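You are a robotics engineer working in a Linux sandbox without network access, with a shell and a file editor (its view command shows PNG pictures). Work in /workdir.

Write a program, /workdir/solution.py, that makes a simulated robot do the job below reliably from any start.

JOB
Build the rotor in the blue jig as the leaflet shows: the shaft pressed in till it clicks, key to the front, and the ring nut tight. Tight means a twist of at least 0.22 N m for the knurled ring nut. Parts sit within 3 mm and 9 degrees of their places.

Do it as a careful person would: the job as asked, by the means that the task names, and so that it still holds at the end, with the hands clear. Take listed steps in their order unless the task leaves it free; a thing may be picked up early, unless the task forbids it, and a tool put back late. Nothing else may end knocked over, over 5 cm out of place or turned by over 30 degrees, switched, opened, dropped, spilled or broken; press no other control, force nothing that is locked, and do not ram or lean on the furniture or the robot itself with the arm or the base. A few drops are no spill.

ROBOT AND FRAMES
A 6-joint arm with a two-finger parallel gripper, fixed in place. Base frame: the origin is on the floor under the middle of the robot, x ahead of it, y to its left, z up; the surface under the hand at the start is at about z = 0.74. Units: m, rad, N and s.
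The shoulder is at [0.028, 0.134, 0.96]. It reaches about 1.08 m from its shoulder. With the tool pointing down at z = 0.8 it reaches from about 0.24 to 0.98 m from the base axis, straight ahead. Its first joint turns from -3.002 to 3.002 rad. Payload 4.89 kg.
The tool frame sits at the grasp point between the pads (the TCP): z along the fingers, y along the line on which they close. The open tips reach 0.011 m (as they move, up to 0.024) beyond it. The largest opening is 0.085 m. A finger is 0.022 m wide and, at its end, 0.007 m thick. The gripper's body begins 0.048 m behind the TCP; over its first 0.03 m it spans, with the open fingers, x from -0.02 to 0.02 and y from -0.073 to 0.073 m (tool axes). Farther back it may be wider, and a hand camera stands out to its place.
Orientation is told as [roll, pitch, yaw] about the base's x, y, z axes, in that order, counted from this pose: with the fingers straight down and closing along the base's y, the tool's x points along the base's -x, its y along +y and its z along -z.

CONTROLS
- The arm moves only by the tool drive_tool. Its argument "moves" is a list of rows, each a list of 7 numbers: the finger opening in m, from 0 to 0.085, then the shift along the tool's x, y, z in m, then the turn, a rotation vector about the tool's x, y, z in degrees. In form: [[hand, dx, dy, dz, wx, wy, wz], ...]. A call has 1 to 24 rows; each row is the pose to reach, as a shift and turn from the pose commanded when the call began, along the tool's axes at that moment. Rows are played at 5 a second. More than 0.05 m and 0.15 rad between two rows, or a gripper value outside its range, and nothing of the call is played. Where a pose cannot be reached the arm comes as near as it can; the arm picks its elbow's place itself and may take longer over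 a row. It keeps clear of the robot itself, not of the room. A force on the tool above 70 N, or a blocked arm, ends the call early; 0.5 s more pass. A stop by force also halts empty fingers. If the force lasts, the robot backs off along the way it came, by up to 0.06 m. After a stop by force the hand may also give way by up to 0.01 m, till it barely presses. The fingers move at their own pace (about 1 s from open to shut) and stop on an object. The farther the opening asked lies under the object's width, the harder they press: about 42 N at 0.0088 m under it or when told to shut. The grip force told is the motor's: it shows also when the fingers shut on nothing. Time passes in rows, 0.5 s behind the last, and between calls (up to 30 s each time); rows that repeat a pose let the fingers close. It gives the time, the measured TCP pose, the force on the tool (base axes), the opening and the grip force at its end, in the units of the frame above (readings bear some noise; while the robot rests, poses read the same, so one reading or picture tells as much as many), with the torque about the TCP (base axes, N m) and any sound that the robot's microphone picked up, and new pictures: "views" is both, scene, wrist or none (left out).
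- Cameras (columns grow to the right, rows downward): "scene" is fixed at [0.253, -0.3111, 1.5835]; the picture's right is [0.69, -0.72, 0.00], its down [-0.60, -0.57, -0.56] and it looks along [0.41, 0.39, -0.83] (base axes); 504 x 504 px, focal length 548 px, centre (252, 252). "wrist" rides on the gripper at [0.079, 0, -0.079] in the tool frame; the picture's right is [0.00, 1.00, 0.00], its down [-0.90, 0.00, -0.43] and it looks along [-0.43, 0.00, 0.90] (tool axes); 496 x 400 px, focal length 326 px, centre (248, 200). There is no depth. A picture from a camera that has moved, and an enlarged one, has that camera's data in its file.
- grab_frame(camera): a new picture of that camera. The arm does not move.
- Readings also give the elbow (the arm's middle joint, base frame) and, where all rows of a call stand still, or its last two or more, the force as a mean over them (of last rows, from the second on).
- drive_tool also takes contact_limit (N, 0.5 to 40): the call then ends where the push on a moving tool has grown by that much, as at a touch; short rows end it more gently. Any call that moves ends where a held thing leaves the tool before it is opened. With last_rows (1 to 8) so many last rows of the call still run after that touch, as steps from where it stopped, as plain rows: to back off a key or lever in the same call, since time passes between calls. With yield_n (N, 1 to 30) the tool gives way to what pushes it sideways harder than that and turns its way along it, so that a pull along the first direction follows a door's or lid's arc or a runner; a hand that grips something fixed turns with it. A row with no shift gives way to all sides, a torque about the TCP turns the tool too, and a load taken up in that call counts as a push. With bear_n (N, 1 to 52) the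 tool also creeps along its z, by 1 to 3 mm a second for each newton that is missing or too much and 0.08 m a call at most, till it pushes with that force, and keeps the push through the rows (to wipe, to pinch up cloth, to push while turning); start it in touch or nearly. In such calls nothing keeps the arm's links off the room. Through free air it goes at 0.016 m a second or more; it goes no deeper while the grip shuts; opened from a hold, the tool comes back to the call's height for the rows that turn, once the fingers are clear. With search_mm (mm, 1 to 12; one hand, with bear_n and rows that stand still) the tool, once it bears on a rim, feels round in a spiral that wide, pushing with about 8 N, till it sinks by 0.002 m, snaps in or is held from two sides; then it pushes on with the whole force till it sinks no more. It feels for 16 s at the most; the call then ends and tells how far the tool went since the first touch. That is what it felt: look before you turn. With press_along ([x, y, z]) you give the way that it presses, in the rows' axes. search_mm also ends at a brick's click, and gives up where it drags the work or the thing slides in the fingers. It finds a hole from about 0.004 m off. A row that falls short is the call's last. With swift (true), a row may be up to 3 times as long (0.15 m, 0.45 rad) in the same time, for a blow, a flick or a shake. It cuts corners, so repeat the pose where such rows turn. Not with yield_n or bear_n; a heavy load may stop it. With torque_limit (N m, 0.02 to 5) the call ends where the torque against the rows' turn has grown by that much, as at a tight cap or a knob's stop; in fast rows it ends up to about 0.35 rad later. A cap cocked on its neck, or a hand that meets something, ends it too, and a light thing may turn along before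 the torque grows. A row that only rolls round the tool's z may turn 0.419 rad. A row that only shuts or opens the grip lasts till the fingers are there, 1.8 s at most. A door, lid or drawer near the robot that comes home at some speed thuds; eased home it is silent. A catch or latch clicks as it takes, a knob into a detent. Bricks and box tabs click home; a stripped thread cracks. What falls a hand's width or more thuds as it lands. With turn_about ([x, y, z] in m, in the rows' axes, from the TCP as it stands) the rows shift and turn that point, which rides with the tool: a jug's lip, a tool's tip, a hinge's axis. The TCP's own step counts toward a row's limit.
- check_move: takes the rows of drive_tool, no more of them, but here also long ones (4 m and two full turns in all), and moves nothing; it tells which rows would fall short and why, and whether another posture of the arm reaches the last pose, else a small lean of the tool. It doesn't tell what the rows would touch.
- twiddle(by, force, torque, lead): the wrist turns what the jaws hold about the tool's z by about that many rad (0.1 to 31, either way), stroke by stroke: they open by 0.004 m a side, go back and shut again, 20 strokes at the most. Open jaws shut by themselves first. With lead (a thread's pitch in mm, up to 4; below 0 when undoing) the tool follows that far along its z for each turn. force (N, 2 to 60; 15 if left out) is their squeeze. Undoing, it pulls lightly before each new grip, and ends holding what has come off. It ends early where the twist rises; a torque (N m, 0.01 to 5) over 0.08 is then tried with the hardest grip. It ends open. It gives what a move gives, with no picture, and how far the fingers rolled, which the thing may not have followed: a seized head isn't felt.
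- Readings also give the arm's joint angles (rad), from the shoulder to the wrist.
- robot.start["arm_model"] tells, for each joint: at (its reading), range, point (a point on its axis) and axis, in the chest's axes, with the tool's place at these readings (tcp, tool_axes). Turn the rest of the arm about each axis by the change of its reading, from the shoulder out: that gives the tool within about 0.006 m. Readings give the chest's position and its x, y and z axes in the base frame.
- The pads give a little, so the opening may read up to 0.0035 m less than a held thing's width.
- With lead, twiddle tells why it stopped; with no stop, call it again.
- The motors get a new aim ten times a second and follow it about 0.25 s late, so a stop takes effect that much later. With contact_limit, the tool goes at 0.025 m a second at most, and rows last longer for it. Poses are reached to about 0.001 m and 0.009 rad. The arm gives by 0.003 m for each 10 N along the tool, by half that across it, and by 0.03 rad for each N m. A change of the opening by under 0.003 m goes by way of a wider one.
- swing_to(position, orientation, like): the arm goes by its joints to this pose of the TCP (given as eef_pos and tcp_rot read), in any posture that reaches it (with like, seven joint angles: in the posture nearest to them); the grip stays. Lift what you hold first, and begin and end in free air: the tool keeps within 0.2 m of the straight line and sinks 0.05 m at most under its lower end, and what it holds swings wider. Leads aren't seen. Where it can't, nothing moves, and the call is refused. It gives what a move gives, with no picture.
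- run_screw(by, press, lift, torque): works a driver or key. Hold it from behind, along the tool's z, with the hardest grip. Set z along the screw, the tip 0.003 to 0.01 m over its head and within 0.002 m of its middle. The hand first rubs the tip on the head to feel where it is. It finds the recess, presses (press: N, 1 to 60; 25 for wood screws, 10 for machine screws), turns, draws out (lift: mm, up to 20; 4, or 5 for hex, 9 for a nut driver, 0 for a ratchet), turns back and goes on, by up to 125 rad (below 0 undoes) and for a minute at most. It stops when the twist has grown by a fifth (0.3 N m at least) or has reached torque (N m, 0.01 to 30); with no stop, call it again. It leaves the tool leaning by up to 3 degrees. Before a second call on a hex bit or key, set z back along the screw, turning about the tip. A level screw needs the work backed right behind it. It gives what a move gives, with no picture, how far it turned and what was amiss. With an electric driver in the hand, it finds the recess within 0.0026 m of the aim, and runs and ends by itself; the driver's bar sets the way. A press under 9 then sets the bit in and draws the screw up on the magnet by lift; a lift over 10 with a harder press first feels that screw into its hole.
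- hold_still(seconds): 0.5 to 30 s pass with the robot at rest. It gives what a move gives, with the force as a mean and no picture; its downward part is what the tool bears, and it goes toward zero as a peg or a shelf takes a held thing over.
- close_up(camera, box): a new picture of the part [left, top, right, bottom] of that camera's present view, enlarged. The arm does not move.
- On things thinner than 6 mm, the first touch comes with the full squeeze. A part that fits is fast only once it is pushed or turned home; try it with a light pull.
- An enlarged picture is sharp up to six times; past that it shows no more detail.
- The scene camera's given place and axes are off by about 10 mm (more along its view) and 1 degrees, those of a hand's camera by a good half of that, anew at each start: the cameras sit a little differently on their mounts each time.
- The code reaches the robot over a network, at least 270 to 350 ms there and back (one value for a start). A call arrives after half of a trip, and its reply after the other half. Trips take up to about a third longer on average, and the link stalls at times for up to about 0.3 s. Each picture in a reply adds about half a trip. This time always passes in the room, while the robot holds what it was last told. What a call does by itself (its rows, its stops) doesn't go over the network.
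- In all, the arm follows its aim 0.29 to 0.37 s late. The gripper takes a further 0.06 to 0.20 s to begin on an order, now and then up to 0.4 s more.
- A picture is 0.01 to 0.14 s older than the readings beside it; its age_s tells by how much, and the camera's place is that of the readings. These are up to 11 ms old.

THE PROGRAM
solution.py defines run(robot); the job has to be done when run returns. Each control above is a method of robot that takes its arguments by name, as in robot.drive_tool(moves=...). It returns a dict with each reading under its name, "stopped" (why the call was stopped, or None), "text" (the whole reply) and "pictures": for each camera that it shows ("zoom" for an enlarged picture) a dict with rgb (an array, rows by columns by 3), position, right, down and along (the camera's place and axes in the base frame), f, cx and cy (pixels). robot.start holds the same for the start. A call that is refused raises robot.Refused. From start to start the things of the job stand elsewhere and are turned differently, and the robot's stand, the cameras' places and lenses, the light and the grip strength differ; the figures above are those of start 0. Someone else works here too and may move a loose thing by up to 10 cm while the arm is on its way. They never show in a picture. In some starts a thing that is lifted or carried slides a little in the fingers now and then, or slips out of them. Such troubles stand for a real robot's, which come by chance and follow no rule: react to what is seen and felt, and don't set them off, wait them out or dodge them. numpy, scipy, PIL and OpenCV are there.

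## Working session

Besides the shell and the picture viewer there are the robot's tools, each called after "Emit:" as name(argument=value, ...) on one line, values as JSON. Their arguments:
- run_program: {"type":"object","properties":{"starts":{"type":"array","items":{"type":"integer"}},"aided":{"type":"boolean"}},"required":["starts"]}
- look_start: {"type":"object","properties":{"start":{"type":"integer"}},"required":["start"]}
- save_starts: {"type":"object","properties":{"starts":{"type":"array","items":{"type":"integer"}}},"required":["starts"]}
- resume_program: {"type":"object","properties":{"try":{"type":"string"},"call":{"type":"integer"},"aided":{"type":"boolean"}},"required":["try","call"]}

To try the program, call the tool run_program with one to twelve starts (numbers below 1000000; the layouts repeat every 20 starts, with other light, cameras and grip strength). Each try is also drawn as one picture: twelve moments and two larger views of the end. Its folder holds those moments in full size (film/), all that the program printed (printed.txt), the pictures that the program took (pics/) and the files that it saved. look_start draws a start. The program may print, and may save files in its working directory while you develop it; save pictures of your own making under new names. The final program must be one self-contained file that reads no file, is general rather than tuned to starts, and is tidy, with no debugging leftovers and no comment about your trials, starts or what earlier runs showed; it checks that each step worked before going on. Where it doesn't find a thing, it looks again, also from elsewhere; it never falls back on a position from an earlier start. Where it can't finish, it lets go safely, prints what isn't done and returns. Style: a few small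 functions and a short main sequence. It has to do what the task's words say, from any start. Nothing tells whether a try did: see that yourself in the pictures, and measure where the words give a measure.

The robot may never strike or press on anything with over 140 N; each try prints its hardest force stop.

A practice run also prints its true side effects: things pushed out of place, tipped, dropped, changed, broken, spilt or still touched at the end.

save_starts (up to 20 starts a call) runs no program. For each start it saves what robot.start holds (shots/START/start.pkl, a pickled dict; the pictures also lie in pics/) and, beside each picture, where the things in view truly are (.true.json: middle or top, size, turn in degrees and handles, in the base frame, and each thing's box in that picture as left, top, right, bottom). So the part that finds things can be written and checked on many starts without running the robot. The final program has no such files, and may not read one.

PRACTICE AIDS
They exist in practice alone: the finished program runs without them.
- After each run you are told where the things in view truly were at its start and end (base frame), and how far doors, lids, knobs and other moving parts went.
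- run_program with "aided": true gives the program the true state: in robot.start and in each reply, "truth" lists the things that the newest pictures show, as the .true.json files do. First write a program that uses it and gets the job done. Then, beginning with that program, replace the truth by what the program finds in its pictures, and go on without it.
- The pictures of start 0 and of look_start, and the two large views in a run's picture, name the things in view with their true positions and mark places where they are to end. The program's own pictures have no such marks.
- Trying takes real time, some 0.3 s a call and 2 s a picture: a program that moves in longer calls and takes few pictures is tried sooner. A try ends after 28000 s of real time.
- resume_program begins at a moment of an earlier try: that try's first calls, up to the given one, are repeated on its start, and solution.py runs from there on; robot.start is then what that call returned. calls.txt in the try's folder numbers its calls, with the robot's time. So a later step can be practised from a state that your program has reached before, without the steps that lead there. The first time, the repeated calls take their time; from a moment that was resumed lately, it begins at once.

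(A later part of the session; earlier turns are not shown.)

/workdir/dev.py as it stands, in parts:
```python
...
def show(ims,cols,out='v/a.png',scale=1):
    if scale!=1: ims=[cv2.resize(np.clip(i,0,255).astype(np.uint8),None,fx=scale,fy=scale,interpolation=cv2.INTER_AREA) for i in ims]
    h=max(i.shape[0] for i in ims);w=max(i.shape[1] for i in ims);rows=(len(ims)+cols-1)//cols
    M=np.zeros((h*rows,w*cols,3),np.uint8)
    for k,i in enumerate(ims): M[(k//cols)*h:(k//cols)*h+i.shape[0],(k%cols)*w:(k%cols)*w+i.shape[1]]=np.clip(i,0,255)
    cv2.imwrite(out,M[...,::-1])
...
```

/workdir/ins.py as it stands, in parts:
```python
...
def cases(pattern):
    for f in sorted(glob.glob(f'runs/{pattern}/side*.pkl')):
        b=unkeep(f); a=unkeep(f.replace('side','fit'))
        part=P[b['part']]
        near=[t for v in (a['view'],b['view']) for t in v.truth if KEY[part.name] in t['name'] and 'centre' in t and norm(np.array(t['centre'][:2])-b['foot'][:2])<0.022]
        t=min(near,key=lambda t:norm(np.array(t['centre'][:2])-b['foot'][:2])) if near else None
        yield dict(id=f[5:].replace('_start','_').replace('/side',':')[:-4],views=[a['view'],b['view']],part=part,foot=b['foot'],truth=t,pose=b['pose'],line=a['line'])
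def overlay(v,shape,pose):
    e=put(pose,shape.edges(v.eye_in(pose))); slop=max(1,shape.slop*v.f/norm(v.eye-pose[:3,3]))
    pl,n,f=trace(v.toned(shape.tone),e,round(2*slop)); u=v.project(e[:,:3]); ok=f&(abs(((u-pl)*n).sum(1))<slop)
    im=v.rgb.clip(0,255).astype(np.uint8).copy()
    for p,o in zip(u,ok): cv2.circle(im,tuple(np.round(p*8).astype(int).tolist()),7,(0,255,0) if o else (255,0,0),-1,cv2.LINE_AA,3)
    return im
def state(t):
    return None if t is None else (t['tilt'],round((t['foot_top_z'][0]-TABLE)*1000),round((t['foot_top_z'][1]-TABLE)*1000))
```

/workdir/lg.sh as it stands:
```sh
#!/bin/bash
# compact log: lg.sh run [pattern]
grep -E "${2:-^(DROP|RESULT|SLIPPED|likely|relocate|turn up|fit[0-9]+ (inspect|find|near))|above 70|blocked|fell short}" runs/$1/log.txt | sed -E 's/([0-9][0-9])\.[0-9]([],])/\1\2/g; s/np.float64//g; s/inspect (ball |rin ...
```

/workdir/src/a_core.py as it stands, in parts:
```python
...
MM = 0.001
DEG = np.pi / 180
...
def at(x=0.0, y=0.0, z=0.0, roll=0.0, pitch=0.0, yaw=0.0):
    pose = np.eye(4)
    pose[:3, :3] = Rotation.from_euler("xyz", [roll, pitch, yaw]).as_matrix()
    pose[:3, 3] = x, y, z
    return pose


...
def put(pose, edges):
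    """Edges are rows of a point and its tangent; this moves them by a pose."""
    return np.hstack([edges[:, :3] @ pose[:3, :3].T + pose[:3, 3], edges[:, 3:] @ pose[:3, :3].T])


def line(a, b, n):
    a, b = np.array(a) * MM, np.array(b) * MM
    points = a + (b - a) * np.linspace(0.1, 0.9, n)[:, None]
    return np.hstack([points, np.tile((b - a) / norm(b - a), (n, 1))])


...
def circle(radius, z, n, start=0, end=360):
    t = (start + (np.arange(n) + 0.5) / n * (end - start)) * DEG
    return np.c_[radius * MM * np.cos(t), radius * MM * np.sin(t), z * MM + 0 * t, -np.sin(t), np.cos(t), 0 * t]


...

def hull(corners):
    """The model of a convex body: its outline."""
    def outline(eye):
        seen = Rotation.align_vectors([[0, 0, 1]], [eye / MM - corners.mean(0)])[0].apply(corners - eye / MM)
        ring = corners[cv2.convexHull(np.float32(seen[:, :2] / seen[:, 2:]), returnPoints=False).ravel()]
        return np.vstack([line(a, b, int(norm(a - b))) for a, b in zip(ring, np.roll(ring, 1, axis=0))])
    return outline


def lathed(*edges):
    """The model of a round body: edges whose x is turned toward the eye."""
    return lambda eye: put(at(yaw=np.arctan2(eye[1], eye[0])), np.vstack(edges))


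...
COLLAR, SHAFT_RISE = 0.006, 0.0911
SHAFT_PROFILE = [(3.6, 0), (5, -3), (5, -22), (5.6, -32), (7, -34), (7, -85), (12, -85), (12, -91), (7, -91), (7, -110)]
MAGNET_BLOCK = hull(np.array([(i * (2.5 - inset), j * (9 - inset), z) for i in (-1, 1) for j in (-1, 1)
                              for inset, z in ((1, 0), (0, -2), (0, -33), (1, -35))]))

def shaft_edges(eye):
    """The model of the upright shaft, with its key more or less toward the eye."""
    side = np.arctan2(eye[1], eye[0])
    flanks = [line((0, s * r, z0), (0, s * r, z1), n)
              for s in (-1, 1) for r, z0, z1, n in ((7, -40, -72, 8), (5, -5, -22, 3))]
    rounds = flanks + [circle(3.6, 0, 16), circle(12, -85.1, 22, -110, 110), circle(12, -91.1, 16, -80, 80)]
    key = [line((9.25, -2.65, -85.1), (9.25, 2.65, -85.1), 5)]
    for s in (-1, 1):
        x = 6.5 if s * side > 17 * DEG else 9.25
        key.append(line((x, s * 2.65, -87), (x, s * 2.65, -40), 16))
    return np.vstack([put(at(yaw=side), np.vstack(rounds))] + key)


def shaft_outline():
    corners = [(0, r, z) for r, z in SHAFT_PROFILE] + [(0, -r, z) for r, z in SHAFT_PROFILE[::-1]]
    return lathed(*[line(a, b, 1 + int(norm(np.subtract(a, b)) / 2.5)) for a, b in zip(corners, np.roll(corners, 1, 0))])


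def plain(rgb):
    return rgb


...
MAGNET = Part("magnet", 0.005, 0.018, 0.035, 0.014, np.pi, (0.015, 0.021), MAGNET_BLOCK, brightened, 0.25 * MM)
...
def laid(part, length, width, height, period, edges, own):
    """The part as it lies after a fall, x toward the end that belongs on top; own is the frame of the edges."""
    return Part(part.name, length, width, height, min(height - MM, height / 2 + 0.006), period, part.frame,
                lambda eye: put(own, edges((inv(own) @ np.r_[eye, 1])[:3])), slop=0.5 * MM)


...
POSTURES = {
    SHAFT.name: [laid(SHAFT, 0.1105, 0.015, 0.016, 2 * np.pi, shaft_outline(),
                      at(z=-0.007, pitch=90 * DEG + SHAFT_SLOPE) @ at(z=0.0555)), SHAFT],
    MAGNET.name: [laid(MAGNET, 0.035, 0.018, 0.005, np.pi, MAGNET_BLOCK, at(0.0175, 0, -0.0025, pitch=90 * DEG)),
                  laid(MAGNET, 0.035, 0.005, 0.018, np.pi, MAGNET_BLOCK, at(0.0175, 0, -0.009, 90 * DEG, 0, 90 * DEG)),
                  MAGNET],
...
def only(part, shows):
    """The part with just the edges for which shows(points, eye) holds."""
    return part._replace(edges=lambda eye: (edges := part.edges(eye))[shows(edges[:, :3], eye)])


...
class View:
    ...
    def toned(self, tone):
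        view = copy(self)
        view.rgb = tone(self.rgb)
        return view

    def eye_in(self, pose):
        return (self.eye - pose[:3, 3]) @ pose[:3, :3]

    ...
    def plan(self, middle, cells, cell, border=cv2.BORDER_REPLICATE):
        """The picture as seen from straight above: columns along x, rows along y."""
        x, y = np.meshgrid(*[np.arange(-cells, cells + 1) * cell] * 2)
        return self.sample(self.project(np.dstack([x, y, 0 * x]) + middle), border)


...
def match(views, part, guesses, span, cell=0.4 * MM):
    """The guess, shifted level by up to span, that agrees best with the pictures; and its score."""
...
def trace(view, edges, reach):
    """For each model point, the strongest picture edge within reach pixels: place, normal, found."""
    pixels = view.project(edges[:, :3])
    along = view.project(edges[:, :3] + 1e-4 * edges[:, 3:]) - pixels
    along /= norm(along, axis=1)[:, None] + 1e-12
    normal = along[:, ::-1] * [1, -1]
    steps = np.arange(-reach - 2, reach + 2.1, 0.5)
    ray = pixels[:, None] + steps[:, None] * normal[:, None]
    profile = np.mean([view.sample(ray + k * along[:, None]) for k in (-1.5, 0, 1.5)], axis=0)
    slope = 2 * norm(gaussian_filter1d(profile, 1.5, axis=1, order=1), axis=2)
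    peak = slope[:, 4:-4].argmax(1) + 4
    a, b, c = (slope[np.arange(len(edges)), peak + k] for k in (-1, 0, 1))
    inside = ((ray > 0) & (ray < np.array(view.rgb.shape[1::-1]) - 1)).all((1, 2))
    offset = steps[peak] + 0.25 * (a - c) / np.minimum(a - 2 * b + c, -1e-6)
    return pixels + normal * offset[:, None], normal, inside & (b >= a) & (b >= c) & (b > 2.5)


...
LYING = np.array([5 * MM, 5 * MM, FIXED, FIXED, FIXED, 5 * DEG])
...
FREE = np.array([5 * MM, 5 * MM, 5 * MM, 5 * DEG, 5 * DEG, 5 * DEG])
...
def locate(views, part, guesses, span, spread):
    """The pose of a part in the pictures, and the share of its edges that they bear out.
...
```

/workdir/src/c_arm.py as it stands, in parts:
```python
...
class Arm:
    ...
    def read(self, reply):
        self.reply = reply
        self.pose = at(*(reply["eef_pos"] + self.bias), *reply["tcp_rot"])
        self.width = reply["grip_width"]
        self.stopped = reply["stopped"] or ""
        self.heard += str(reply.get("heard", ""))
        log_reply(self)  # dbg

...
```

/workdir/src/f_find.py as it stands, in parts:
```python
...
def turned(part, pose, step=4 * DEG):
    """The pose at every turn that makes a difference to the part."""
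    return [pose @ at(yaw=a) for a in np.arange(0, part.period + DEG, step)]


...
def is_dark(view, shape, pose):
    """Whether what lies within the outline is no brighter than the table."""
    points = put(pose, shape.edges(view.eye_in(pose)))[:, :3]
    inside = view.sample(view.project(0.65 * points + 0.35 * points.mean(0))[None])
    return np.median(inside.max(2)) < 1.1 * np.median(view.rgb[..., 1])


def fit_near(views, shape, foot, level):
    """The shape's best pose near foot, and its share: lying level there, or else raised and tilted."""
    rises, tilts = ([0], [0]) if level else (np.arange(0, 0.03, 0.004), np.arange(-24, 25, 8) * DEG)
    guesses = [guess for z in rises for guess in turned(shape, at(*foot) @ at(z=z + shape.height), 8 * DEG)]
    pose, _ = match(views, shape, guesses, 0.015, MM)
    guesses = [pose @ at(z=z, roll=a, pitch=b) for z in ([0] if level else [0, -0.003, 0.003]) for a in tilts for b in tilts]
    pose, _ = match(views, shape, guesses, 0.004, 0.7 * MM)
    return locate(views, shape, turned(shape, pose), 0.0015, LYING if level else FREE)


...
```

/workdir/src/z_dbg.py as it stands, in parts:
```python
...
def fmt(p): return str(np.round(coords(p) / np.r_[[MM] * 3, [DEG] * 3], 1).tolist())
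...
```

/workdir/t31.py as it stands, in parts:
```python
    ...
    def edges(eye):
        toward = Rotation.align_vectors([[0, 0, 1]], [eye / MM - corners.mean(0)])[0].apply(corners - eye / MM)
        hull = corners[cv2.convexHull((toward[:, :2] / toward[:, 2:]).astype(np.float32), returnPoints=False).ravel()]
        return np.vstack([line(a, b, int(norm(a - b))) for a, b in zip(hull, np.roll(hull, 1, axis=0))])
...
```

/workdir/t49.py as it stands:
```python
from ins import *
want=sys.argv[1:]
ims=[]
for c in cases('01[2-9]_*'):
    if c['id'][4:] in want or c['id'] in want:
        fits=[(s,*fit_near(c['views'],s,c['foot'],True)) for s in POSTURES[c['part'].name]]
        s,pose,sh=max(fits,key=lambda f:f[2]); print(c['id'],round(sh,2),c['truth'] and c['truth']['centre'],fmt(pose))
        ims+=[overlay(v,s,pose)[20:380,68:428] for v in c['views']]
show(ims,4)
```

View /workdir/v/a.png

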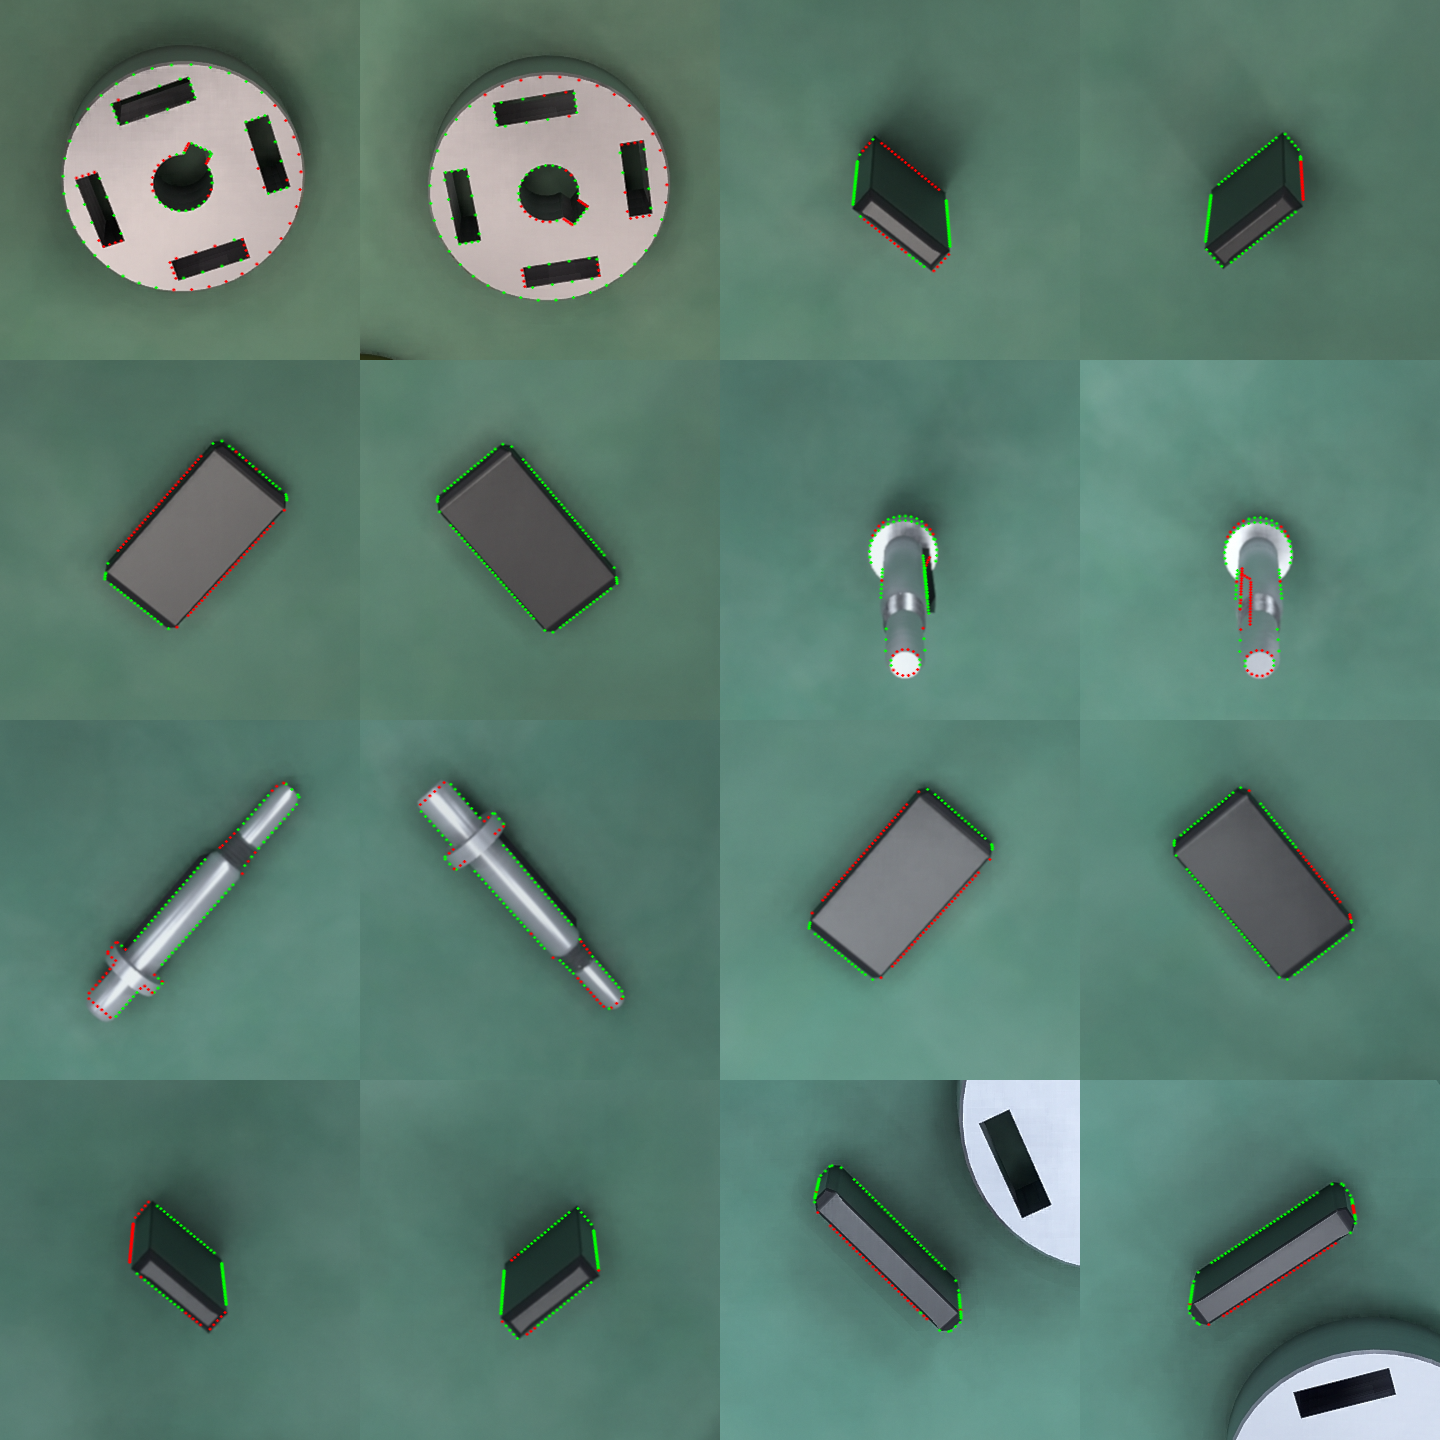

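```bash
cd /workdir && python3 - <<'E'
p='src/a_core.py'; s=open(p).read()
a=s.index("SHAFT_PROFILE ="); b=s.index("MAGNET_BLOCK =")
s=s[:a]+s[b:]
a=s.index("def shaft_edges("); b=s.index("def plain(")
s=s[:a]+'''def flanks(radius, top, bottom, n):
    return np.vstack([line((0, y, top), (0, y, bottom), n) for y in (-radius, radius)])


SHAFT_ROUNDS = np.vstack([flanks(7, -40, -72, 8), flanks(5, -5, -22, 3), circle(3.6, 0, 16),
                          circle(12, -85.1, 22, -110, 110), circle(12, -91.1, 16, -80, 80)])
SHAFT_SIDE = lathed(flanks(7, -36, -85, 20), flanks(5, -3, -22, 8), flanks(7, -93, -110, 7), circle(3.6, 0, 5, -60, 60),
                    *[circle(r, z, 8, -70, 70) for r, z in ((12, -85.1), (12, -91.1), (6.5, -111))])


def shaft_edges(eye):
    """The model of the upright shaft; its key shows from the front only."""
    side = np.arctan2(eye[1], eye[0])
    key = [line((9.25, -2.65, -85.1), (9.25, 2.65, -85.1), 5)]
    for s in (-1, 1):
        x = 6.5 if s * side > 17 * DEG else 9.25
        key.append(line((x, s * 2.65, -87), (x, s * 2.65, -40), 16))
    return np.vstack([put(at(yaw=side), SHAFT_ROUNDS)] + key * bool(abs(side) < 90 * DEG))


'''+s[b:]
s=s.replace("0.1105","0.111").replace("shaft_outline()","SHAFT_SIDE").replace("[:3])), slop=0.5 * MM)","[:3])))")
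s=s.replace('''    peak = slope[:, 4:-4].argmax(1) + 4
''','''    peaks = np.where(slope[:, 4:-4] >= np.maximum(slope[:, 3:-5], slope[:, 5:-3]), slope[:, 4:-4], 0)
    peak = peaks.argmax(1) + 4
''').replace("inside & (b >= a) & (b >= c) & (b > 2.5)","inside & (peaks.max(1) > 2.5)")
open(p,'w').write(s)
p='src/f_find.py'; s=open(p).read()
s=s.replace("    return locate(views, shape, turned(shape, pose), 0.0015, LYING if level else FREE)","    return locate(views, shape._replace(slop=0.6 * MM), turned(shape, pose), 0.0015, LYING if level else FREE)")
open(p,'w').write(s)
E
cat > t50.py <<'E'
from ins import *
def metricB(views,s,pose,slop):
    f=[trace(v.toned(s.tone),put(pose,s.edges(v.eye_in(pose))),max(1,round(slop*v.f/norm(v.eye-pose[:3,3]))))[2] for v in views]
    return np.concatenate(f).mean()
out=[]
for n,c in enumerate(cases(sys.argv[1])):
    if n%2!=int(sys.argv[2]): continue
    r={}
    for level in True,False:
        shapes=POSTURES[c['part'].name]
        fits=[(s,*fit_near(c['views'],s,c['foot'],level)) for s in shapes]
        r[level]=[dict(pose=p,A=sh,B=metricB(c['views'],s,p,0.5*MM),S=match(c['views'],s,[p],MM,0.7*MM)[1],dark=is_dark(c['views'][0],s,p)) for s,p,sh in fits]
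    out.append(dict(id=c['id'],part=c['part'].name,truth=c['truth'],r=r))
pickle.dump(out,open(f'v/m{sys.argv[2]}.pkl','wb'))
E
export OMP_NUM_THREADS=1 OPENBLAS_NUM_THREADS=1; time (python3 t50.py '012_*' 0 & python3 t50.py '012_*' 1; wait)
cat > t51.py <<'E'
from ins import *
import collections
R=pickle.load(open('v/m0.pkl','rb'))+pickle.load(open('v/m1.pkl','rb'))
C=collections.defaultdict(list)
for c in R:
    st=state(c['truth'])
    if c['part']=='shaft' and st and st[0]==95: st=(95,0,0)
    C[c['part'],st].append(c)
for k in sorted(C,key=str):
    print(k,len(C[k]))
    for M in 'ABS':
        row=[]
        for level in True,False:
            b=[(max(f[M] for f in c['r'][level]),int(np.argmax([f[M] for f in c['r'][level]])),sorted(f[M] for f in c['r'][level])[-2],c['id'][4:]) for c in C[k]]
            b.sort()
            row.append('min %.2f max %.2f (%s) p%s 2nd %.2f'%(b[0][0],b[-1][0],b[-1][3] if k[1] is None else b[0][3],sorted(set(x[1] for x in b)),max(x[2] for x in b)) + (' next '+str([round(float(x[0]),2) for x in b[-4:-1]]) if k[1] is None else ''))
        print('   ',M,' | '.join(row))
E
python3 t51.py
```

```text
('lamination pack', (0, 0, 18)) 5
    A min 0.99 max 1.00 (10:027) p[0] 2nd 0.35 | min 1.00 max 1.00 (10:027) p[0] 2nd 0.37
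    B min 1.00 max 1.00 (10:015) p[0] 2nd 0.41 | min 1.00 max 1.00 (10:021) p[0] 2nd 0.44
    S min 1.73 max 1.75 (10:015) p[0] 2nd 0.87 | min 1.72 max 1.75 (10:015) p[0] 2nd 0.99
('lamination pack', (9, 0, 27)) 1
    A min 0.56 max 0.56 (10:025) p[0] 2nd 0.30 | min 0.95 max 0.95 (10:025) p[0] 2nd 0.31
    B min 0.61 max 0.61 (10:025) p[0] 2nd 0.35 | min 0.99 max 0.99 (10:025) p[0] 2nd 0.36
    S min 1.48 max 1.48 (10:025) p[0] 2nd 0.80 | min 1.74 max 1.74 (10:025) p[0] 2nd 0.86
('lamination pack', None) 4
    A min 0.22 max 0.65 (10:023) p[0, 1] 2nd 0.35 next [0.22, 0.43, 0.63] | min 0.46 max 0.61 (10:023) p[0, 1] 2nd 0.38 next [0.46, 0.57, 0.57]
    B min 0.27 max 0.71 (10:019) p[1] 2nd 0.43 next [0.27, 0.58, 0.69] | min 0.56 max 0.70 (10:023) p[0, 1] 2nd 0.51 next [0.56, 0.59, 0.67]
    S min 0.72 max 1.18 (10:019) p[0, 1] 2nd 0.69 next [0.72, 0.89, 1.17] | min 0.95 max 1.25 (10:019) p[0, 1] 2nd 0.83 next [0.95, 1.05, 1.23]
('magnet', (0, 0, 35)) 10
    A min 0.63 max 0.90 (13:088) p[2] 2nd 0.55 | min 0.73 max 0.98 (13:088) p[2] 2nd 0.56
    B min 0.62 max 1.00 (13:088) p[2] 2nd 0.56 | min 0.70 max 1.00 (13:088) p[2] 2nd 0.57
    S min 1.20 max 1.52 (13:088) p[2] 2nd 0.99 | min 1.20 max 1.52 (13:088) p[2] 2nd 0.98
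('magnet', (0, 4, 39)) 10
    A min 0.56 max 0.71 (13:069) p[0, 1, 2] 2nd 0.63 | min 0.76 max 0.93 (13:063) p[1, 2] 2nd 0.79
    B min 0.80 max 0.98 (13:084) p[2] 2nd 0.84 | min 0.98 max 1.00 (14:019) p[2] 2nd 0.92
    S min 1.18 max 1.31 (13:057) p[0, 1, 2] 2nd 1.25 | min 1.39 max 1.55 (13:084) p[0, 2] 2nd 1.42
('magnet', (180, 0, 35)) 1
    A min 0.90 max 0.90 (14:023) p[2] 2nd 0.52 | min 0.90 max 0.90 (14:023) p[2] 2nd 0.50
    B min 1.00 max 1.00 (14:023) p[2] 2nd 0.55 | min 1.00 max 1.00 (14:023) p[2] 2nd 0.59
    S min 1.49 max 1.49 (14:023) p[2] 2nd 0.97 | min 1.48 max 1.48 (14:023) p[2] 2nd 1.00
('magnet', (90, 0, 18)) 6
    A min 0.94 max 1.00 (9:013) p[1] 2nd 0.56 | min 0.66 max 0.98 (9:013) p[1, 2] 2nd 0.97
    B min 1.00 max 1.00 (14:021) p[1] 2nd 0.69 | min 0.76 max 1.00 (9:013) p[1, 2] 2nd 0.83
    S min 1.46 max 1.61 (9:013) p[1] 2nd 1.02 | min 1.27 max 1.63 (9:013) p[1] 2nd 1.28
('magnet', (90, 0, 5)) 19
    A min 0.62 max 1.00 (13:049) p[0] 2nd 0.51 | min 0.77 max 1.00 (12:026) p[0] 2nd 0.81
    B min 1.00 max 1.00 (13:090) p[0] 2nd 0.62 | min 0.90 max 1.00 (11:036) p[0] 2nd 0.83
    S min 1.49 max 1.65 (12:026) p[0] 2nd 0.93 | min 1.48 max 1.60 (13:090) p[0] 2nd 1.42
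('magnet', None) 22
    A min 0.00 max 0.91 (14:029) p[0, 1, 2] 2nd 0.56 next [0.69, 0.69, 0.82] | min 0.00 max 0.94 (13:092) p[0, 1, 2] 2nd 0.74 next [0.89, 0.9, 0.91]
    B min 0.00 max 1.00 (13:092) p[0, 1, 2] 2nd 0.72 next [0.82, 0.86, 1.0] | min 0.00 max 1.00 (14:029) p[0, 1, 2] 2nd 0.84 next [0.92, 0.94, 1.0]
    S min 0.26 max 1.47 (13:092) p[0, 1, 2] 2nd 1.19 next [1.17, 1.26, 1.46] | min 0.29 max 1.46 (14:029) p[0, 1, 2] 2nd 1.27 next [1.28, 1.42, 1.45]
('ring nut', (0, 0, 13)) 7
    A min 0.93 max 0.99 (9:030) p[0] 2nd 0.84 | min 0.92 max 0.98 (9:037) p[0] 2nd 0.88
    B min 1.00 max 1.00 (12:040) p[0] 2nd 0.94 | min 1.00 max 1.00 (12:040) p[0] 2nd 0.96
    S min 1.33 max 1.49 (9:030) p[0, 1] 2nd 1.47 | min 1.38 max 1.49 (9:030) p[1] 2nd 1.47
('ring nut', (0, 10, 23)) 1
    A min 0.49 max 0.49 (12:038) p[1] 2nd 0.49 | min 0.94 max 0.94 (12:038) p[0] 2nd 0.82
    B min 0.64 max 0.64 (12:038) p[1] 2nd 0.52 | min 0.98 max 0.98 (12:038) p[0] 2nd 0.90
    S min 1.00 max 1.00 (12:038) p[1] 2nd 0.99 | min 1.38 max 1.38 (12:038) p[1] 2nd 1.32
('ring nut', (180, 0, 13)) 4
    A min 0.97 max 1.00 (12:043) p[1] 2nd 0.81 | min 0.97 max 1.00 (12:043) p[1] 2nd 0.79
    B min 1.00 max 1.00 (12:043) p[1] 2nd 0.82 | min 1.00 max 1.00 (12:043) p[1] 2nd 0.83
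    S min 1.44 max 1.51 (9:032) p[1] 2nd 1.31 | min 1.43 max 1.50 (9:032) p[1] 2nd 1.34
('ring nut', (90, -6, 40)) 1
    A min 0.92 max 0.92 (9:034) p[2] 2nd 0.29 | min 0.99 max 0.99 (9:034) p[2] 2nd 0.38
    B min 0.99 max 0.99 (9:034) p[2] 2nd 0.41 | min 1.00 max 1.00 (9:034) p[2] 2nd 0.46
    S min 1.47 max 1.47 (9:034) p[2] 2nd 0.61 | min 1.48 max 1.48 (9:034) p[2] 2nd 0.75
('ring nut', None) 10
    A min 0.35 max 0.99 (14:033) p[0, 1, 2] 2nd 0.87 next [0.52, 0.61, 0.97] | min 0.39 max 0.98 (14:033) p[0, 1, 2] 2nd 0.88 next [0.6, 0.68, 0.96]
    B min 0.38 max 1.00 (14:033) p[0, 1, 2] 2nd 0.92 next [0.6, 0.75, 1.0] | min 0.39 max 1.00 (14:033) p[0, 1, 2] 2nd 0.94 next [0.66, 0.77, 1.0]
    S min 0.76 max 1.44 (14:031) p[0, 1, 2] 2nd 1.42 next [1.28, 1.33, 1.38] | min 0.78 max 1.47 (14:031) p[1, 2] 2nd 1.42 next [1.36, 1.37, 1.38]
('shaft', (0, 0, 111)) 6
    A min 0.81 max 0.88 (13:029) p[1] 2nd 0.26 | min 0.81 max 0.90 (13:029) p[1] 2nd 0.26
    B min 0.86 max 0.96 (13:029) p[1] 2nd 0.22 | min 0.88 max 0.97 (13:029) p[1] 2nd 0.24
    S min 1.53 max 1.56 (11:017) p[1] 2nd 0.55 | min 1.52 max 1.58 (11:017) p[1] 2nd 0.59
('shaft', (104, -8, 43)) 1
    A min 0.62 max 0.62 (11:014) p[0] 2nd 0.36 | min 0.97 max 0.97 (11:014) p[0] 2nd 0.43
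    B min 0.63 max 0.63 (11:014) p[0] 2nd 0.49 | min 0.97 max 0.97 (11:014) p[0] 2nd 0.57
    S min 1.14 max 1.14 (11:014) p[0] 2nd 0.81 | min 1.54 max 1.54 (11:014) p[0] 2nd 1.05
('shaft', (95, 0, 0)) 9
    A min 0.82 max 0.99 (10:040) p[0] 2nd 0.42 | min 0.74 max 1.00 (10:040) p[0] 2nd 0.55
    B min 0.81 max 0.97 (10:040) p[0] 2nd 0.55 | min 0.68 max 0.98 (10:040) p[0] 2nd 0.52
    S min 1.49 max 1.61 (10:040) p[0] 2nd 0.92 | min 1.39 max 1.61 (10:040) p[0] 2nd 1.04
('shaft', None) 14
    A min 0.25 max 0.53 (10:042) p[0, 1] 2nd 0.48 next [0.46, 0.46, 0.47] | min 0.33 max 0.61 (11:021) p[0, 1] 2nd 0.53 next [0.49, 0.55, 0.56]
    B min 0.31 max 0.59 (11:021) p[0, 1] 2nd 0.53 next [0.55, 0.56, 0.58] | min 0.34 max 0.66 (10:048) p[0, 1] 2nd 0.57 next [0.59, 0.59, 0.59]
    S min 0.58 max 1.03 (10:044) p[0, 1] 2nd 0.87 next [0.88, 0.89, 0.9] | min 0.71 max 1.12 (10:044) p[0, 1] 2nd 0.91 next [0.95, 1.02, 1.03]
real	7m41.479s
user	15m9.502s
sys	0m3.820s
```

```bash
cd /workdir && cat > t52.py <<'E'
from ins import *
R={c['id']:c for c in pickle.load(open('v/m0.pkl','rb'))+pickle.load(open('v/m1.pkl','rb'))}
ims=[]
for c in cases('012_*'):
    r=R[c['id']]
    if c['part'] is not MAGNET: continue
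    for level in True,False:
        k=int(np.argmax([f['A']+f['B'] for f in r['r'][level]])); f=r['r'][level][k]
        if (c['truth'] is None and f['A']+f['B']>1.45 and c['id'][4:] not in('13:092','14:029')) or (c['id'][4:]=='13:088' and level):
            print(c['id'],level,k,'A %.2f B %.2f S %.2f'%(f['A'],f['B'],f['S']),f['dark'],fmt(f['pose']))
            s=POSTURES['magnet'][k]._replace(slop=0.6*MM)
            ims+=[overlay(v,s,f['pose'])[60:340,108:388] for v in c['views']]
show(ims,6,scale=0.9)
E
python3 t52.py
```

```text
012_13:053 False 1 A 0.81 B 0.68 S 1.24 True [721.6, 36.9, 766.0, -13.1, 5.7, 88.4]
012_13:076 False 1 A 0.89 B 0.92 S 1.27 True [723.4, 74.2, 757.5, -12.2, -1.8, 90.4]
012_13:082 False 2 A 0.74 B 0.77 S 1.13 True [528.9, 279.0, 787.4, -1.4, -0.3, -130.7]
012_13:088 True 2 A 0.63 B 0.62 S 1.20 True [655.2, 125.5, 775.0, 0.0, 0.0, 45.4]
012_14:025 True 2 A 0.69 B 0.86 S 1.19 True [790.1, -247.1, 775.0, 0.0, -0.0, 90.0]
012_14:025 False 2 A 0.85 B 1.00 S 1.42 True [790.0, -246.3, 779.5, 1.6, -0.0, 89.1]
012_14:027 False 1 A 0.90 B 0.86 S 1.28 True [774.3, -47.7, 754.3, 11.7, -5.8, -91.8]
012_9:023 False 0 A 0.69 B 0.79 S 1.16 False [707.5, 184.4, 743.1, 34.1, -2.3, 0.6]
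```

View /workdir/v/a.png

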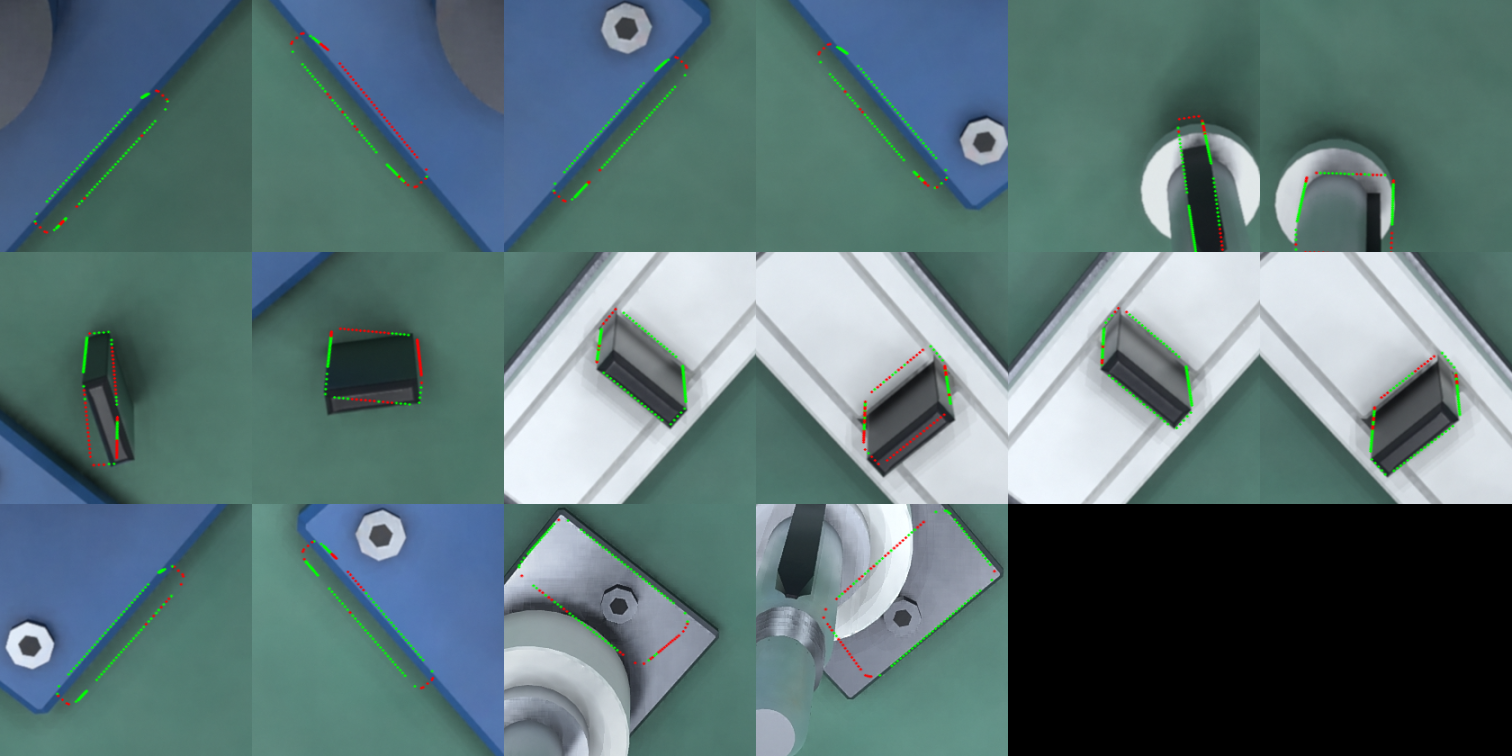

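```bash
cd /workdir && python3 - <<'E'
p='src/a_core.py'; s=open(p).read()
a=s.index("def hull("); b=s.index("def lathed(")
s=s[:a]+'''def hull(corners):
    """The model of a convex body: its outline."""
    def outline(eye):
        sight = eye / MM - corners.mean(0)
        seen = Rotation.align_vectors([[0, 0, 1]], [sight])[0].apply(corners - eye / MM)
        seen = np.float32(seen[:, :2] / seen[:, 2:] * norm(sight))
        ring = cv2.convexHull(seen, returnPoints=False).ravel()
        return np.vstack([line(corners[a], corners[b], int(norm(seen[a] - seen[b])))
                          for a, b in zip(ring, np.roll(ring, 1))])
    return outline


'''+s[b:]
open(p,'w').write(s)
E
cat > t53.py <<'E'
from ins import *
R={c['id']:c for c in pickle.load(open('v/m0.pkl','rb'))+pickle.load(open('v/m1.pkl','rb'))}
rows=[]
for c in cases('012_*'):
    r=R[c['id']]
    if c['part'] is not MAGNET: continue
    for level in True,False:
        k=int(np.argmax([f['A']+f['B'] for f in r['r'][level]])); f=r['r'][level][k]
        if f['A']+f['B']<1.45: continue
        o=[]
        for v in c['views']:
            col=v.plan(f['pose'][:3,3],3,0.3*MM).mean((0,1)); tab=np.median(v.rgb,axis=(0,1))
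            o+=[col[1]/tab[1],col[0]/col[1]]
        rows.append((c['truth'] is not None,k,c['id'],o,tab[0]/tab[1]))
        if level: break
for t in True,False:
    for k in range(3):
        a=np.array([r[3]+[r[4]] for r in rows if r[0]==t and r[1]==k])
        if len(a): print(t,k,len(a),'min',a.min(0),'max',a.max(0))
print([(r[2],np.round(r[3],2)) for r in rows if not r[0]])
E
python3 t53.py; python3 t49.py 13:088 12:017 13:071
```

```text
True 0 19 min [0.479 0.957 0.524 0.962 0.671] max [0.972 1.054 0.899 1.068 0.75 ]
True 1 7 min [0.465 0.949 0.545 0.965 0.667] max [1.735 1.002 1.764 1.014 0.716]
True 2 19 min [0.385 0.931 0.404 0.942 0.667] max [0.92  1.054 0.846 1.07  0.745]
False 0 1 min [0.905 0.939 0.811 0.951 0.693] max [0.905 0.939 0.811 0.951 0.693]
False 1 3 min [0.741 0.64  0.722 0.62  0.681] max [0.756 0.678 0.787 0.657 0.734]
False 2 4 min [0.242 0.801 0.38  0.791 0.679] max [0.863 0.973 0.924 0.974 0.704]
[('012_13:053', array([0.74, 0.64, 0.75, 0.62], dtype=float32)), ('012_13:076', array([0.76, 0.68, 0.72, 0.66], dtype=float32)), ('012_13:082', array([0.24, 0.8 , 0.92, 0.79], dtype=float32)), ('012_13:092', array([0.85, 0.97, 0.75, 0.97], dtype=float32)), ('012_14:025', array([0.47, 0.96, 0.38, 0.94], dtype=float32)), ('012_14:027', array([0.75, 0.68, 0.79, 0.65], dtype=float32)), ('012_14:029', array([0.86, 0.97, 0.62, 0.97], dtype=float32)), ('012_9:023', array([0.9 , 0.94, 0.81, 0.95], dtype=float32))]
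012_12:017 0.77 [0.432, 0.19, 0.757] [432.1, 189.3, 775.0, -0.0, -0.0, 90.0]
012_13:071 0.81 [0.531, 0.2, 0.757] [530.5, 199.4, 775.0, 0.0, 0.0, -90.0]
012_13:088 0.84 [0.657, 0.127, 0.757] [656.4, 126.6, 775.0, 0.0, -0.0, -122.2]
```

```bash
cd /workdir && sed -i 's/ | cut -c1/ | sed -E "s,\\{.stops so far.*,," | cut -c1/' lg.sh; for a in "11 fit039 14" "12 fit042 26" ; do set -- $a; echo == $1; grep -A$3 "^$2" runs/012_start$1/log.txt | sed -E 's/M\[[^]]*\]//; s/, /,/g' | cut -c1-135; done; ./lg.sh 012_start14 | tail -32 | head -16; ./lg.sh 012_start12 | sed -n 8,34p
```

```text
== 11
fit039 inspect magnet level=True posture 0 of [0.88,0.32,0.19]: [609.2,10.2,745.0,0.0,-0.0,-119.1] share 0.88 TRUE [610.0,11.0,742.0] t
relocate [(np.float64(0.0021),0.035,'[609.2,10.2,764.2,-0.0,-0.0,-29.1]','[509.5,-70.4,764.2,0.0,0.0,0.0]')]
   t=484.4 [611.3,9.8,946.1,-0.2,0.1,50.1] F[0.1,-0.2,0.5]  w=84.8 g=0.2  
   t=489.8 [609.4,11.4,798.7,0.1,0.1,-29.3] F[0.1,0.5,-0.6]  w=46.9 g=0.1  
   t=493.2 [608.9,10.0,764.2,0.1,0.0,-29.3] F[0.1,0.3,-0.1]  w=46.9 g=0.0  
   t=495.1 [609.0,10.1,764.3,0.1,0.0,-29.3] F[-1.0,0.6,1.2]  w=34.8 g=31.3  
   t=496.8 [608.1,9.4,857.6,0.2,-0.3,-29.3] F[-1.4,0.3,0.5]  w=0.0 g=22.4 stopped in row 5: the held thing left the tool; the commanded
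SLIPPED
   t=498.9 [608.9,7.0,1073.8,0.3,-0.3,-29.3] F[-0.4,-0.3,-0.6]  w=0.0 g=21.2  
   t=502.1 [732.5,242.7,1075.6,0.1,25.2,0.1] F[-0.1,0.1,-0.4]  w=85.2 g=0.0  
   t=505.7 [731.2,-41.4,1079.4,0.0,24.8,0.0] F[0.2,-0.5,0.2]  w=85.2 g=0.1  
   t=509.2 [732.6,-304.9,1074.4,0.0,24.7,0.0] F[-1.2,-0.5,0.4]  w=85.2 g=0.0  {'out of reach,approached as far as the arm can': 'row 9 
things 7 [('jig',[681,-9]),('tray',[741,-224]),('lamination pack',[652,160]),('stand',[762,162]),('ring nut',[667,-190]),('other',[632,
DROP magnet [([-0.049,0.078,0.002],90)]
likely [[630.0,67.0],[489.0,-319.0],[741.0,-158.0],[677.0,-74.0],[740.0,-202.0],[724.0,-9.0],[740.0,-247.0],[667.0,-195.0]]
== 12
fit042 inspect ring nut level=True posture 1 of [0.51,0.98,0.23]: [506.0,-135.5,753.0,0.0,-0.0,-0.0] share 0.98 TRUE [505.0,-135.0,746.
relocate [(np.float64(0.015),0.034,'[506.0,-135.5,764.8,0.0,-0.0,-0.0]','[410.6,-330.4,764.8,0.0,0.0,0.0]')]
   t=739.5 [505.9,-135.4,946.1,-0.1,0.1,49.7] F[0.2,-0.3,0.3]  w=85.4 g=0.1  
   t=744.1 [506.9,-137.0,800.6,0.1,-0.1,0.3] F[-0.5,-0.1,0.0]  w=46.0 g=0.0  
   t=747.6 [506.4,-135.3,763.5,0.1,-0.2,-0.2] F[0.9,-0.2,0.1]  w=46.0 g=0.0  
   t=749.4 [506.4,-135.3,763.5,0.1,-0.2,-0.2] F[-0.3,-0.4,0.4]  w=33.9 g=40.3  
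   t=751.5 [505.4,-135.1,935.9,-0.1,-0.4,-0.2] F[-0.3,-0.4,-0.3]  w=0.0 g=32.2 stopped in row 7: the held thing left the tool; the comm
SLIPPED
   t=753.3 [504.5,-135.0,1076.0,-0.2,-0.6,-0.2] F[0.3,-0.4,0.7]  w=0.0 g=32.5  
   t=757.5 [636.8,-421.0,1078.3,-0.1,24.9,-0.3] F[-0.2,0.0,-0.6]  w=84.8 g=0.0  
   t=761.3 [631.0,-139.4,1074.7,0.1,25.3,0.3] F[-0.9,-0.6,-0.7]  w=84.8 g=0.0  
   t=765.1 [631.8,139.9,1075.0,0.0,24.9,-0.2] F[0.0,-0.1,-0.7]  w=84.8 g=0.1  
things 11 [('jig',[583,-108]),('other',[668,192]),('ring nut',[503,-173]),('tray',[643,-324]),('stand',[665,63]),('lamination pack',[70
DROP ring nut [([-0.08,-0.064,0.006],180)]
likely [[502.0,-174.0],[640.0,-230.0],[549.0,-121.0],[441.0,-470.0],[716.0,183.0],[626.0,-362.0],[705.0,-138.0],[640.0,-417.0]]
   t=773.8 [502.1,-174.5,914.6,-0.1,0.0,-49.9] F[0.4,1.0,0.5]  w=84.8 g=0.0  
   t=779.1 [502.7,-173.4,916.1,-0.0,-0.1,50.0] F[-0.1,0.2,0.8]  w=84.8 g=0.0  
fit043 inspect ring nut level=True posture 1 of [0.46,0.95,0.29]: [501.5,-174.8,753.0,-0.0,-0.0,-0.0] share 0.95 TRUE [501.0,-174.0,746
relocate [(np.float64(0.015),0.034,'[501.5,-174.8,764.8,-0.0,-0.0,-0.0]','[410.6,-330.4,764.8,0.0,0.0,0.0]')]
   t=781.4 [502.2,-173.1,944.4,-0.1,-0.1,49.9] F[0.0,0.0,-0.1]  w=84.8 g=0.1  
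   t=786.0 [498.9,-174.0,799.3,0.1,0.1,0.1] F[-0.2,-0.1,0.1]  w=45.8 g=0.1  
   t=789.5 [504.4,-176.2,765.9,0.1,0.1,0.1] F[-0.9,-0.9,0.0]  w=45.8 g=0.1  
   t=791.8 [504.3,-176.2,766.1,0.1,0.1,0.1] F[-0.7,0.1,0.8]  w=33.4 g=39.9  
   t=794.1 [490.3,-198.4,943.3,0.1,0.2,-0.0] F[0.2,0.3,0.0]  w=0.0 g=30.0 stopped in row 8: the held thing left the tool; the commanded
SLIPPED
RESULT ring nut None
   t=795.9 [491.3,-196.5,943.2,0.1,0.1,0.1] F[-0.1,0.1,0.0]  w=12.1 g=0.0  
likely [[792,-253],[776,-46],[779,164],[776,29],[791,-201],[776,-9.0],[758,180],[823,150]]
fit025 magnet L p2 of [0.51,0.42,0.51]: [790,-247,775,0.0,-0.0,89] share 0.51
fit026 magnet F p1 of [0.55,0.72,0.68]: [796,-270,780,-18,-4.0,90] share 0.72
fit027 magnet L p0 of [0.39,0.39,0.22]: [764,-55,745,-0.0,0.0,90] share 0.39
fit028 magnet F p1 of [0.55,0.9,0.39]: [773,-47,758,13,-22,-95] share 0.90
relocate [((-0.0291),0.005,'[771,-44,766,-13,22,85]','[579,211,767,0.0,0.0,-90]')]
fit029 magnet L p2 of [0.19,0.46,0.69]: [580,211,775,-0.0,0.0,3.2] share 0.69
fit030 magnet F p2 of [0.21,0.46,0.79]: [580,211,775,-0.0,-0.3,2.6] share 0.79
RESULT magnet [580,211,775,-0.0,-0.3,2.6]
fit031 nut L p0 of [0.95,0.64,0.35]: [667,-246,753,0.0,-0.0,-0.0] share 0.95
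fit032 near ring nut: [667,-246,753,-0.0,-0.0,-0.0] share 0.88
DROP ring nut []
likely [[673,255],[790,-130],[698,2.0],[740,167],[698,-23],[736,315],[791,-297],[810,163]]
fit033 nut L p1 of [0.47,0.95,0.18]: [672,254,753,0.0,-0.0,-0.0] share 0.95
relocate [((0.015),0.034,'[672,254,764,0.0,-0.0,-0.0]','[579,211,764,0.0,0.0,0.0]')]
fit034 nut L p2 of [0.19,0.16,0.33]: [600,213,774,0.0,-0.0,-179] T [613,212,751] tilt 180
fit014 magnet F p0 of [0.5,0.48,0.29]: [614,-156,752,9.0,5.1,-88] T [640,-257,761] tilt 0
fit015 magnet L p0 of [0.59,0.51,0.54]: [640,-246,745,-0.0,-0.0,0.3] T [640,-257,761] tilt 0
fit016 magnet F p2 of [0.63,0.58,0.87]: [640,-257,778,-0.1,0.7,90] T [640,-257,761] tilt 0
relocate [((-0.0011),0.018,'[640,-257,789,0.1,-0.7,-89]','[430,189,785,0.0,0.0,-90]')]
fit017 magnet L p2 of [0.33,0.39,0.7]: [432,189,775,-0.0,0.0,90] T [432,190,757] tilt 0
fit018 magnet F p2 of [0.31,0.53,0.81]: [432,189,774,-0.1,-0.2,90] T [432,190,757] tilt 0
RESULT magnet [432,189,774,-0.1,-0.2,90]
fit019 near magnet: [432,189,774,-0.1,-0.2,89] T [432,190,757] tilt 0
DROP magnet [([0.083,0.299,0.009],90),([0.188,-0.286,0.009],90)]
likely [[665,86],[768,-396],[642,-301],[675,41],[642,-347],[726,174],[625,-68],[709,204]]
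fit020 magnet L p0 of [0.58,0.44,0.43]: [657,85,745,-0.0,0.0,0.1] T [664,189,749] tilt 90
fit021 magnet F p0 of [0.62,0.59,0.46]: [656,85,746,-31,2.9,-179] T [664,189,749] tilt 90
fit022 magnet L p1 of [0.27,0.98,0.25]: [769,-396,758,-0.0,-0.0,0.7] T [769,-396,749] tilt 90
relocate [((0.015),0.005,'[769,-396,767,-0.0,-0.0,0.7]','[430,189,767,0.0,0.0,-90]')]
SLIPPED
DROP magnet [([0.083,0.299,0.009],90),([0.189,-0.343,0.002],90)]
likely [[769,-453],[664,188],[642,-301],[664,86],[715,207],[641,-348],[719,160],[673,44]]
fit023 magnet L p0 of [0.97,0.4,0.19]: [770,-453,745,-0.0,0.0,8.7] T [770,-453,742] tilt 90
relocate [((0.015),0.018,'[770,-453,765,-0.0,0.0,8.7]','[430,189,765,0.0,0.0,-90]')]
fit024 magnet L p0 of [0.69,0.33,0.14]: [434,190,745,-0.0,-0.0,90] T [434,191,742] tilt 90
fit025 magnet F p0 of [0.85,0.75,0.59]: [436,189,743,23,-10,92] T [434,191,742] tilt 90
relocate [((-0.0891),0.035,'[444,186,760,11,23,6.7]','[430,189,764,0.0,0.0,0.0]')]
fit026 magnet L p0 of [0.83,0.37,0.25]: [427,205,745,0.0,-0.0,-78] T [427,207,742] tilt 90
turn up [424,219,762,-0.0,60,101] [430,169,771,0.0,-30,90]
fit027 magnet L p2 of [0.23,0.42,0.96]: [428,187,775,-0.0,0.0,90] T [428,188,757] tilt 0
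RESULT magnet [428,187,775,-0.0,0.0,90]
fit028 near magnet: [428,187,775,-0.0,0.0,90] T [428,188,757] tilt 0
```

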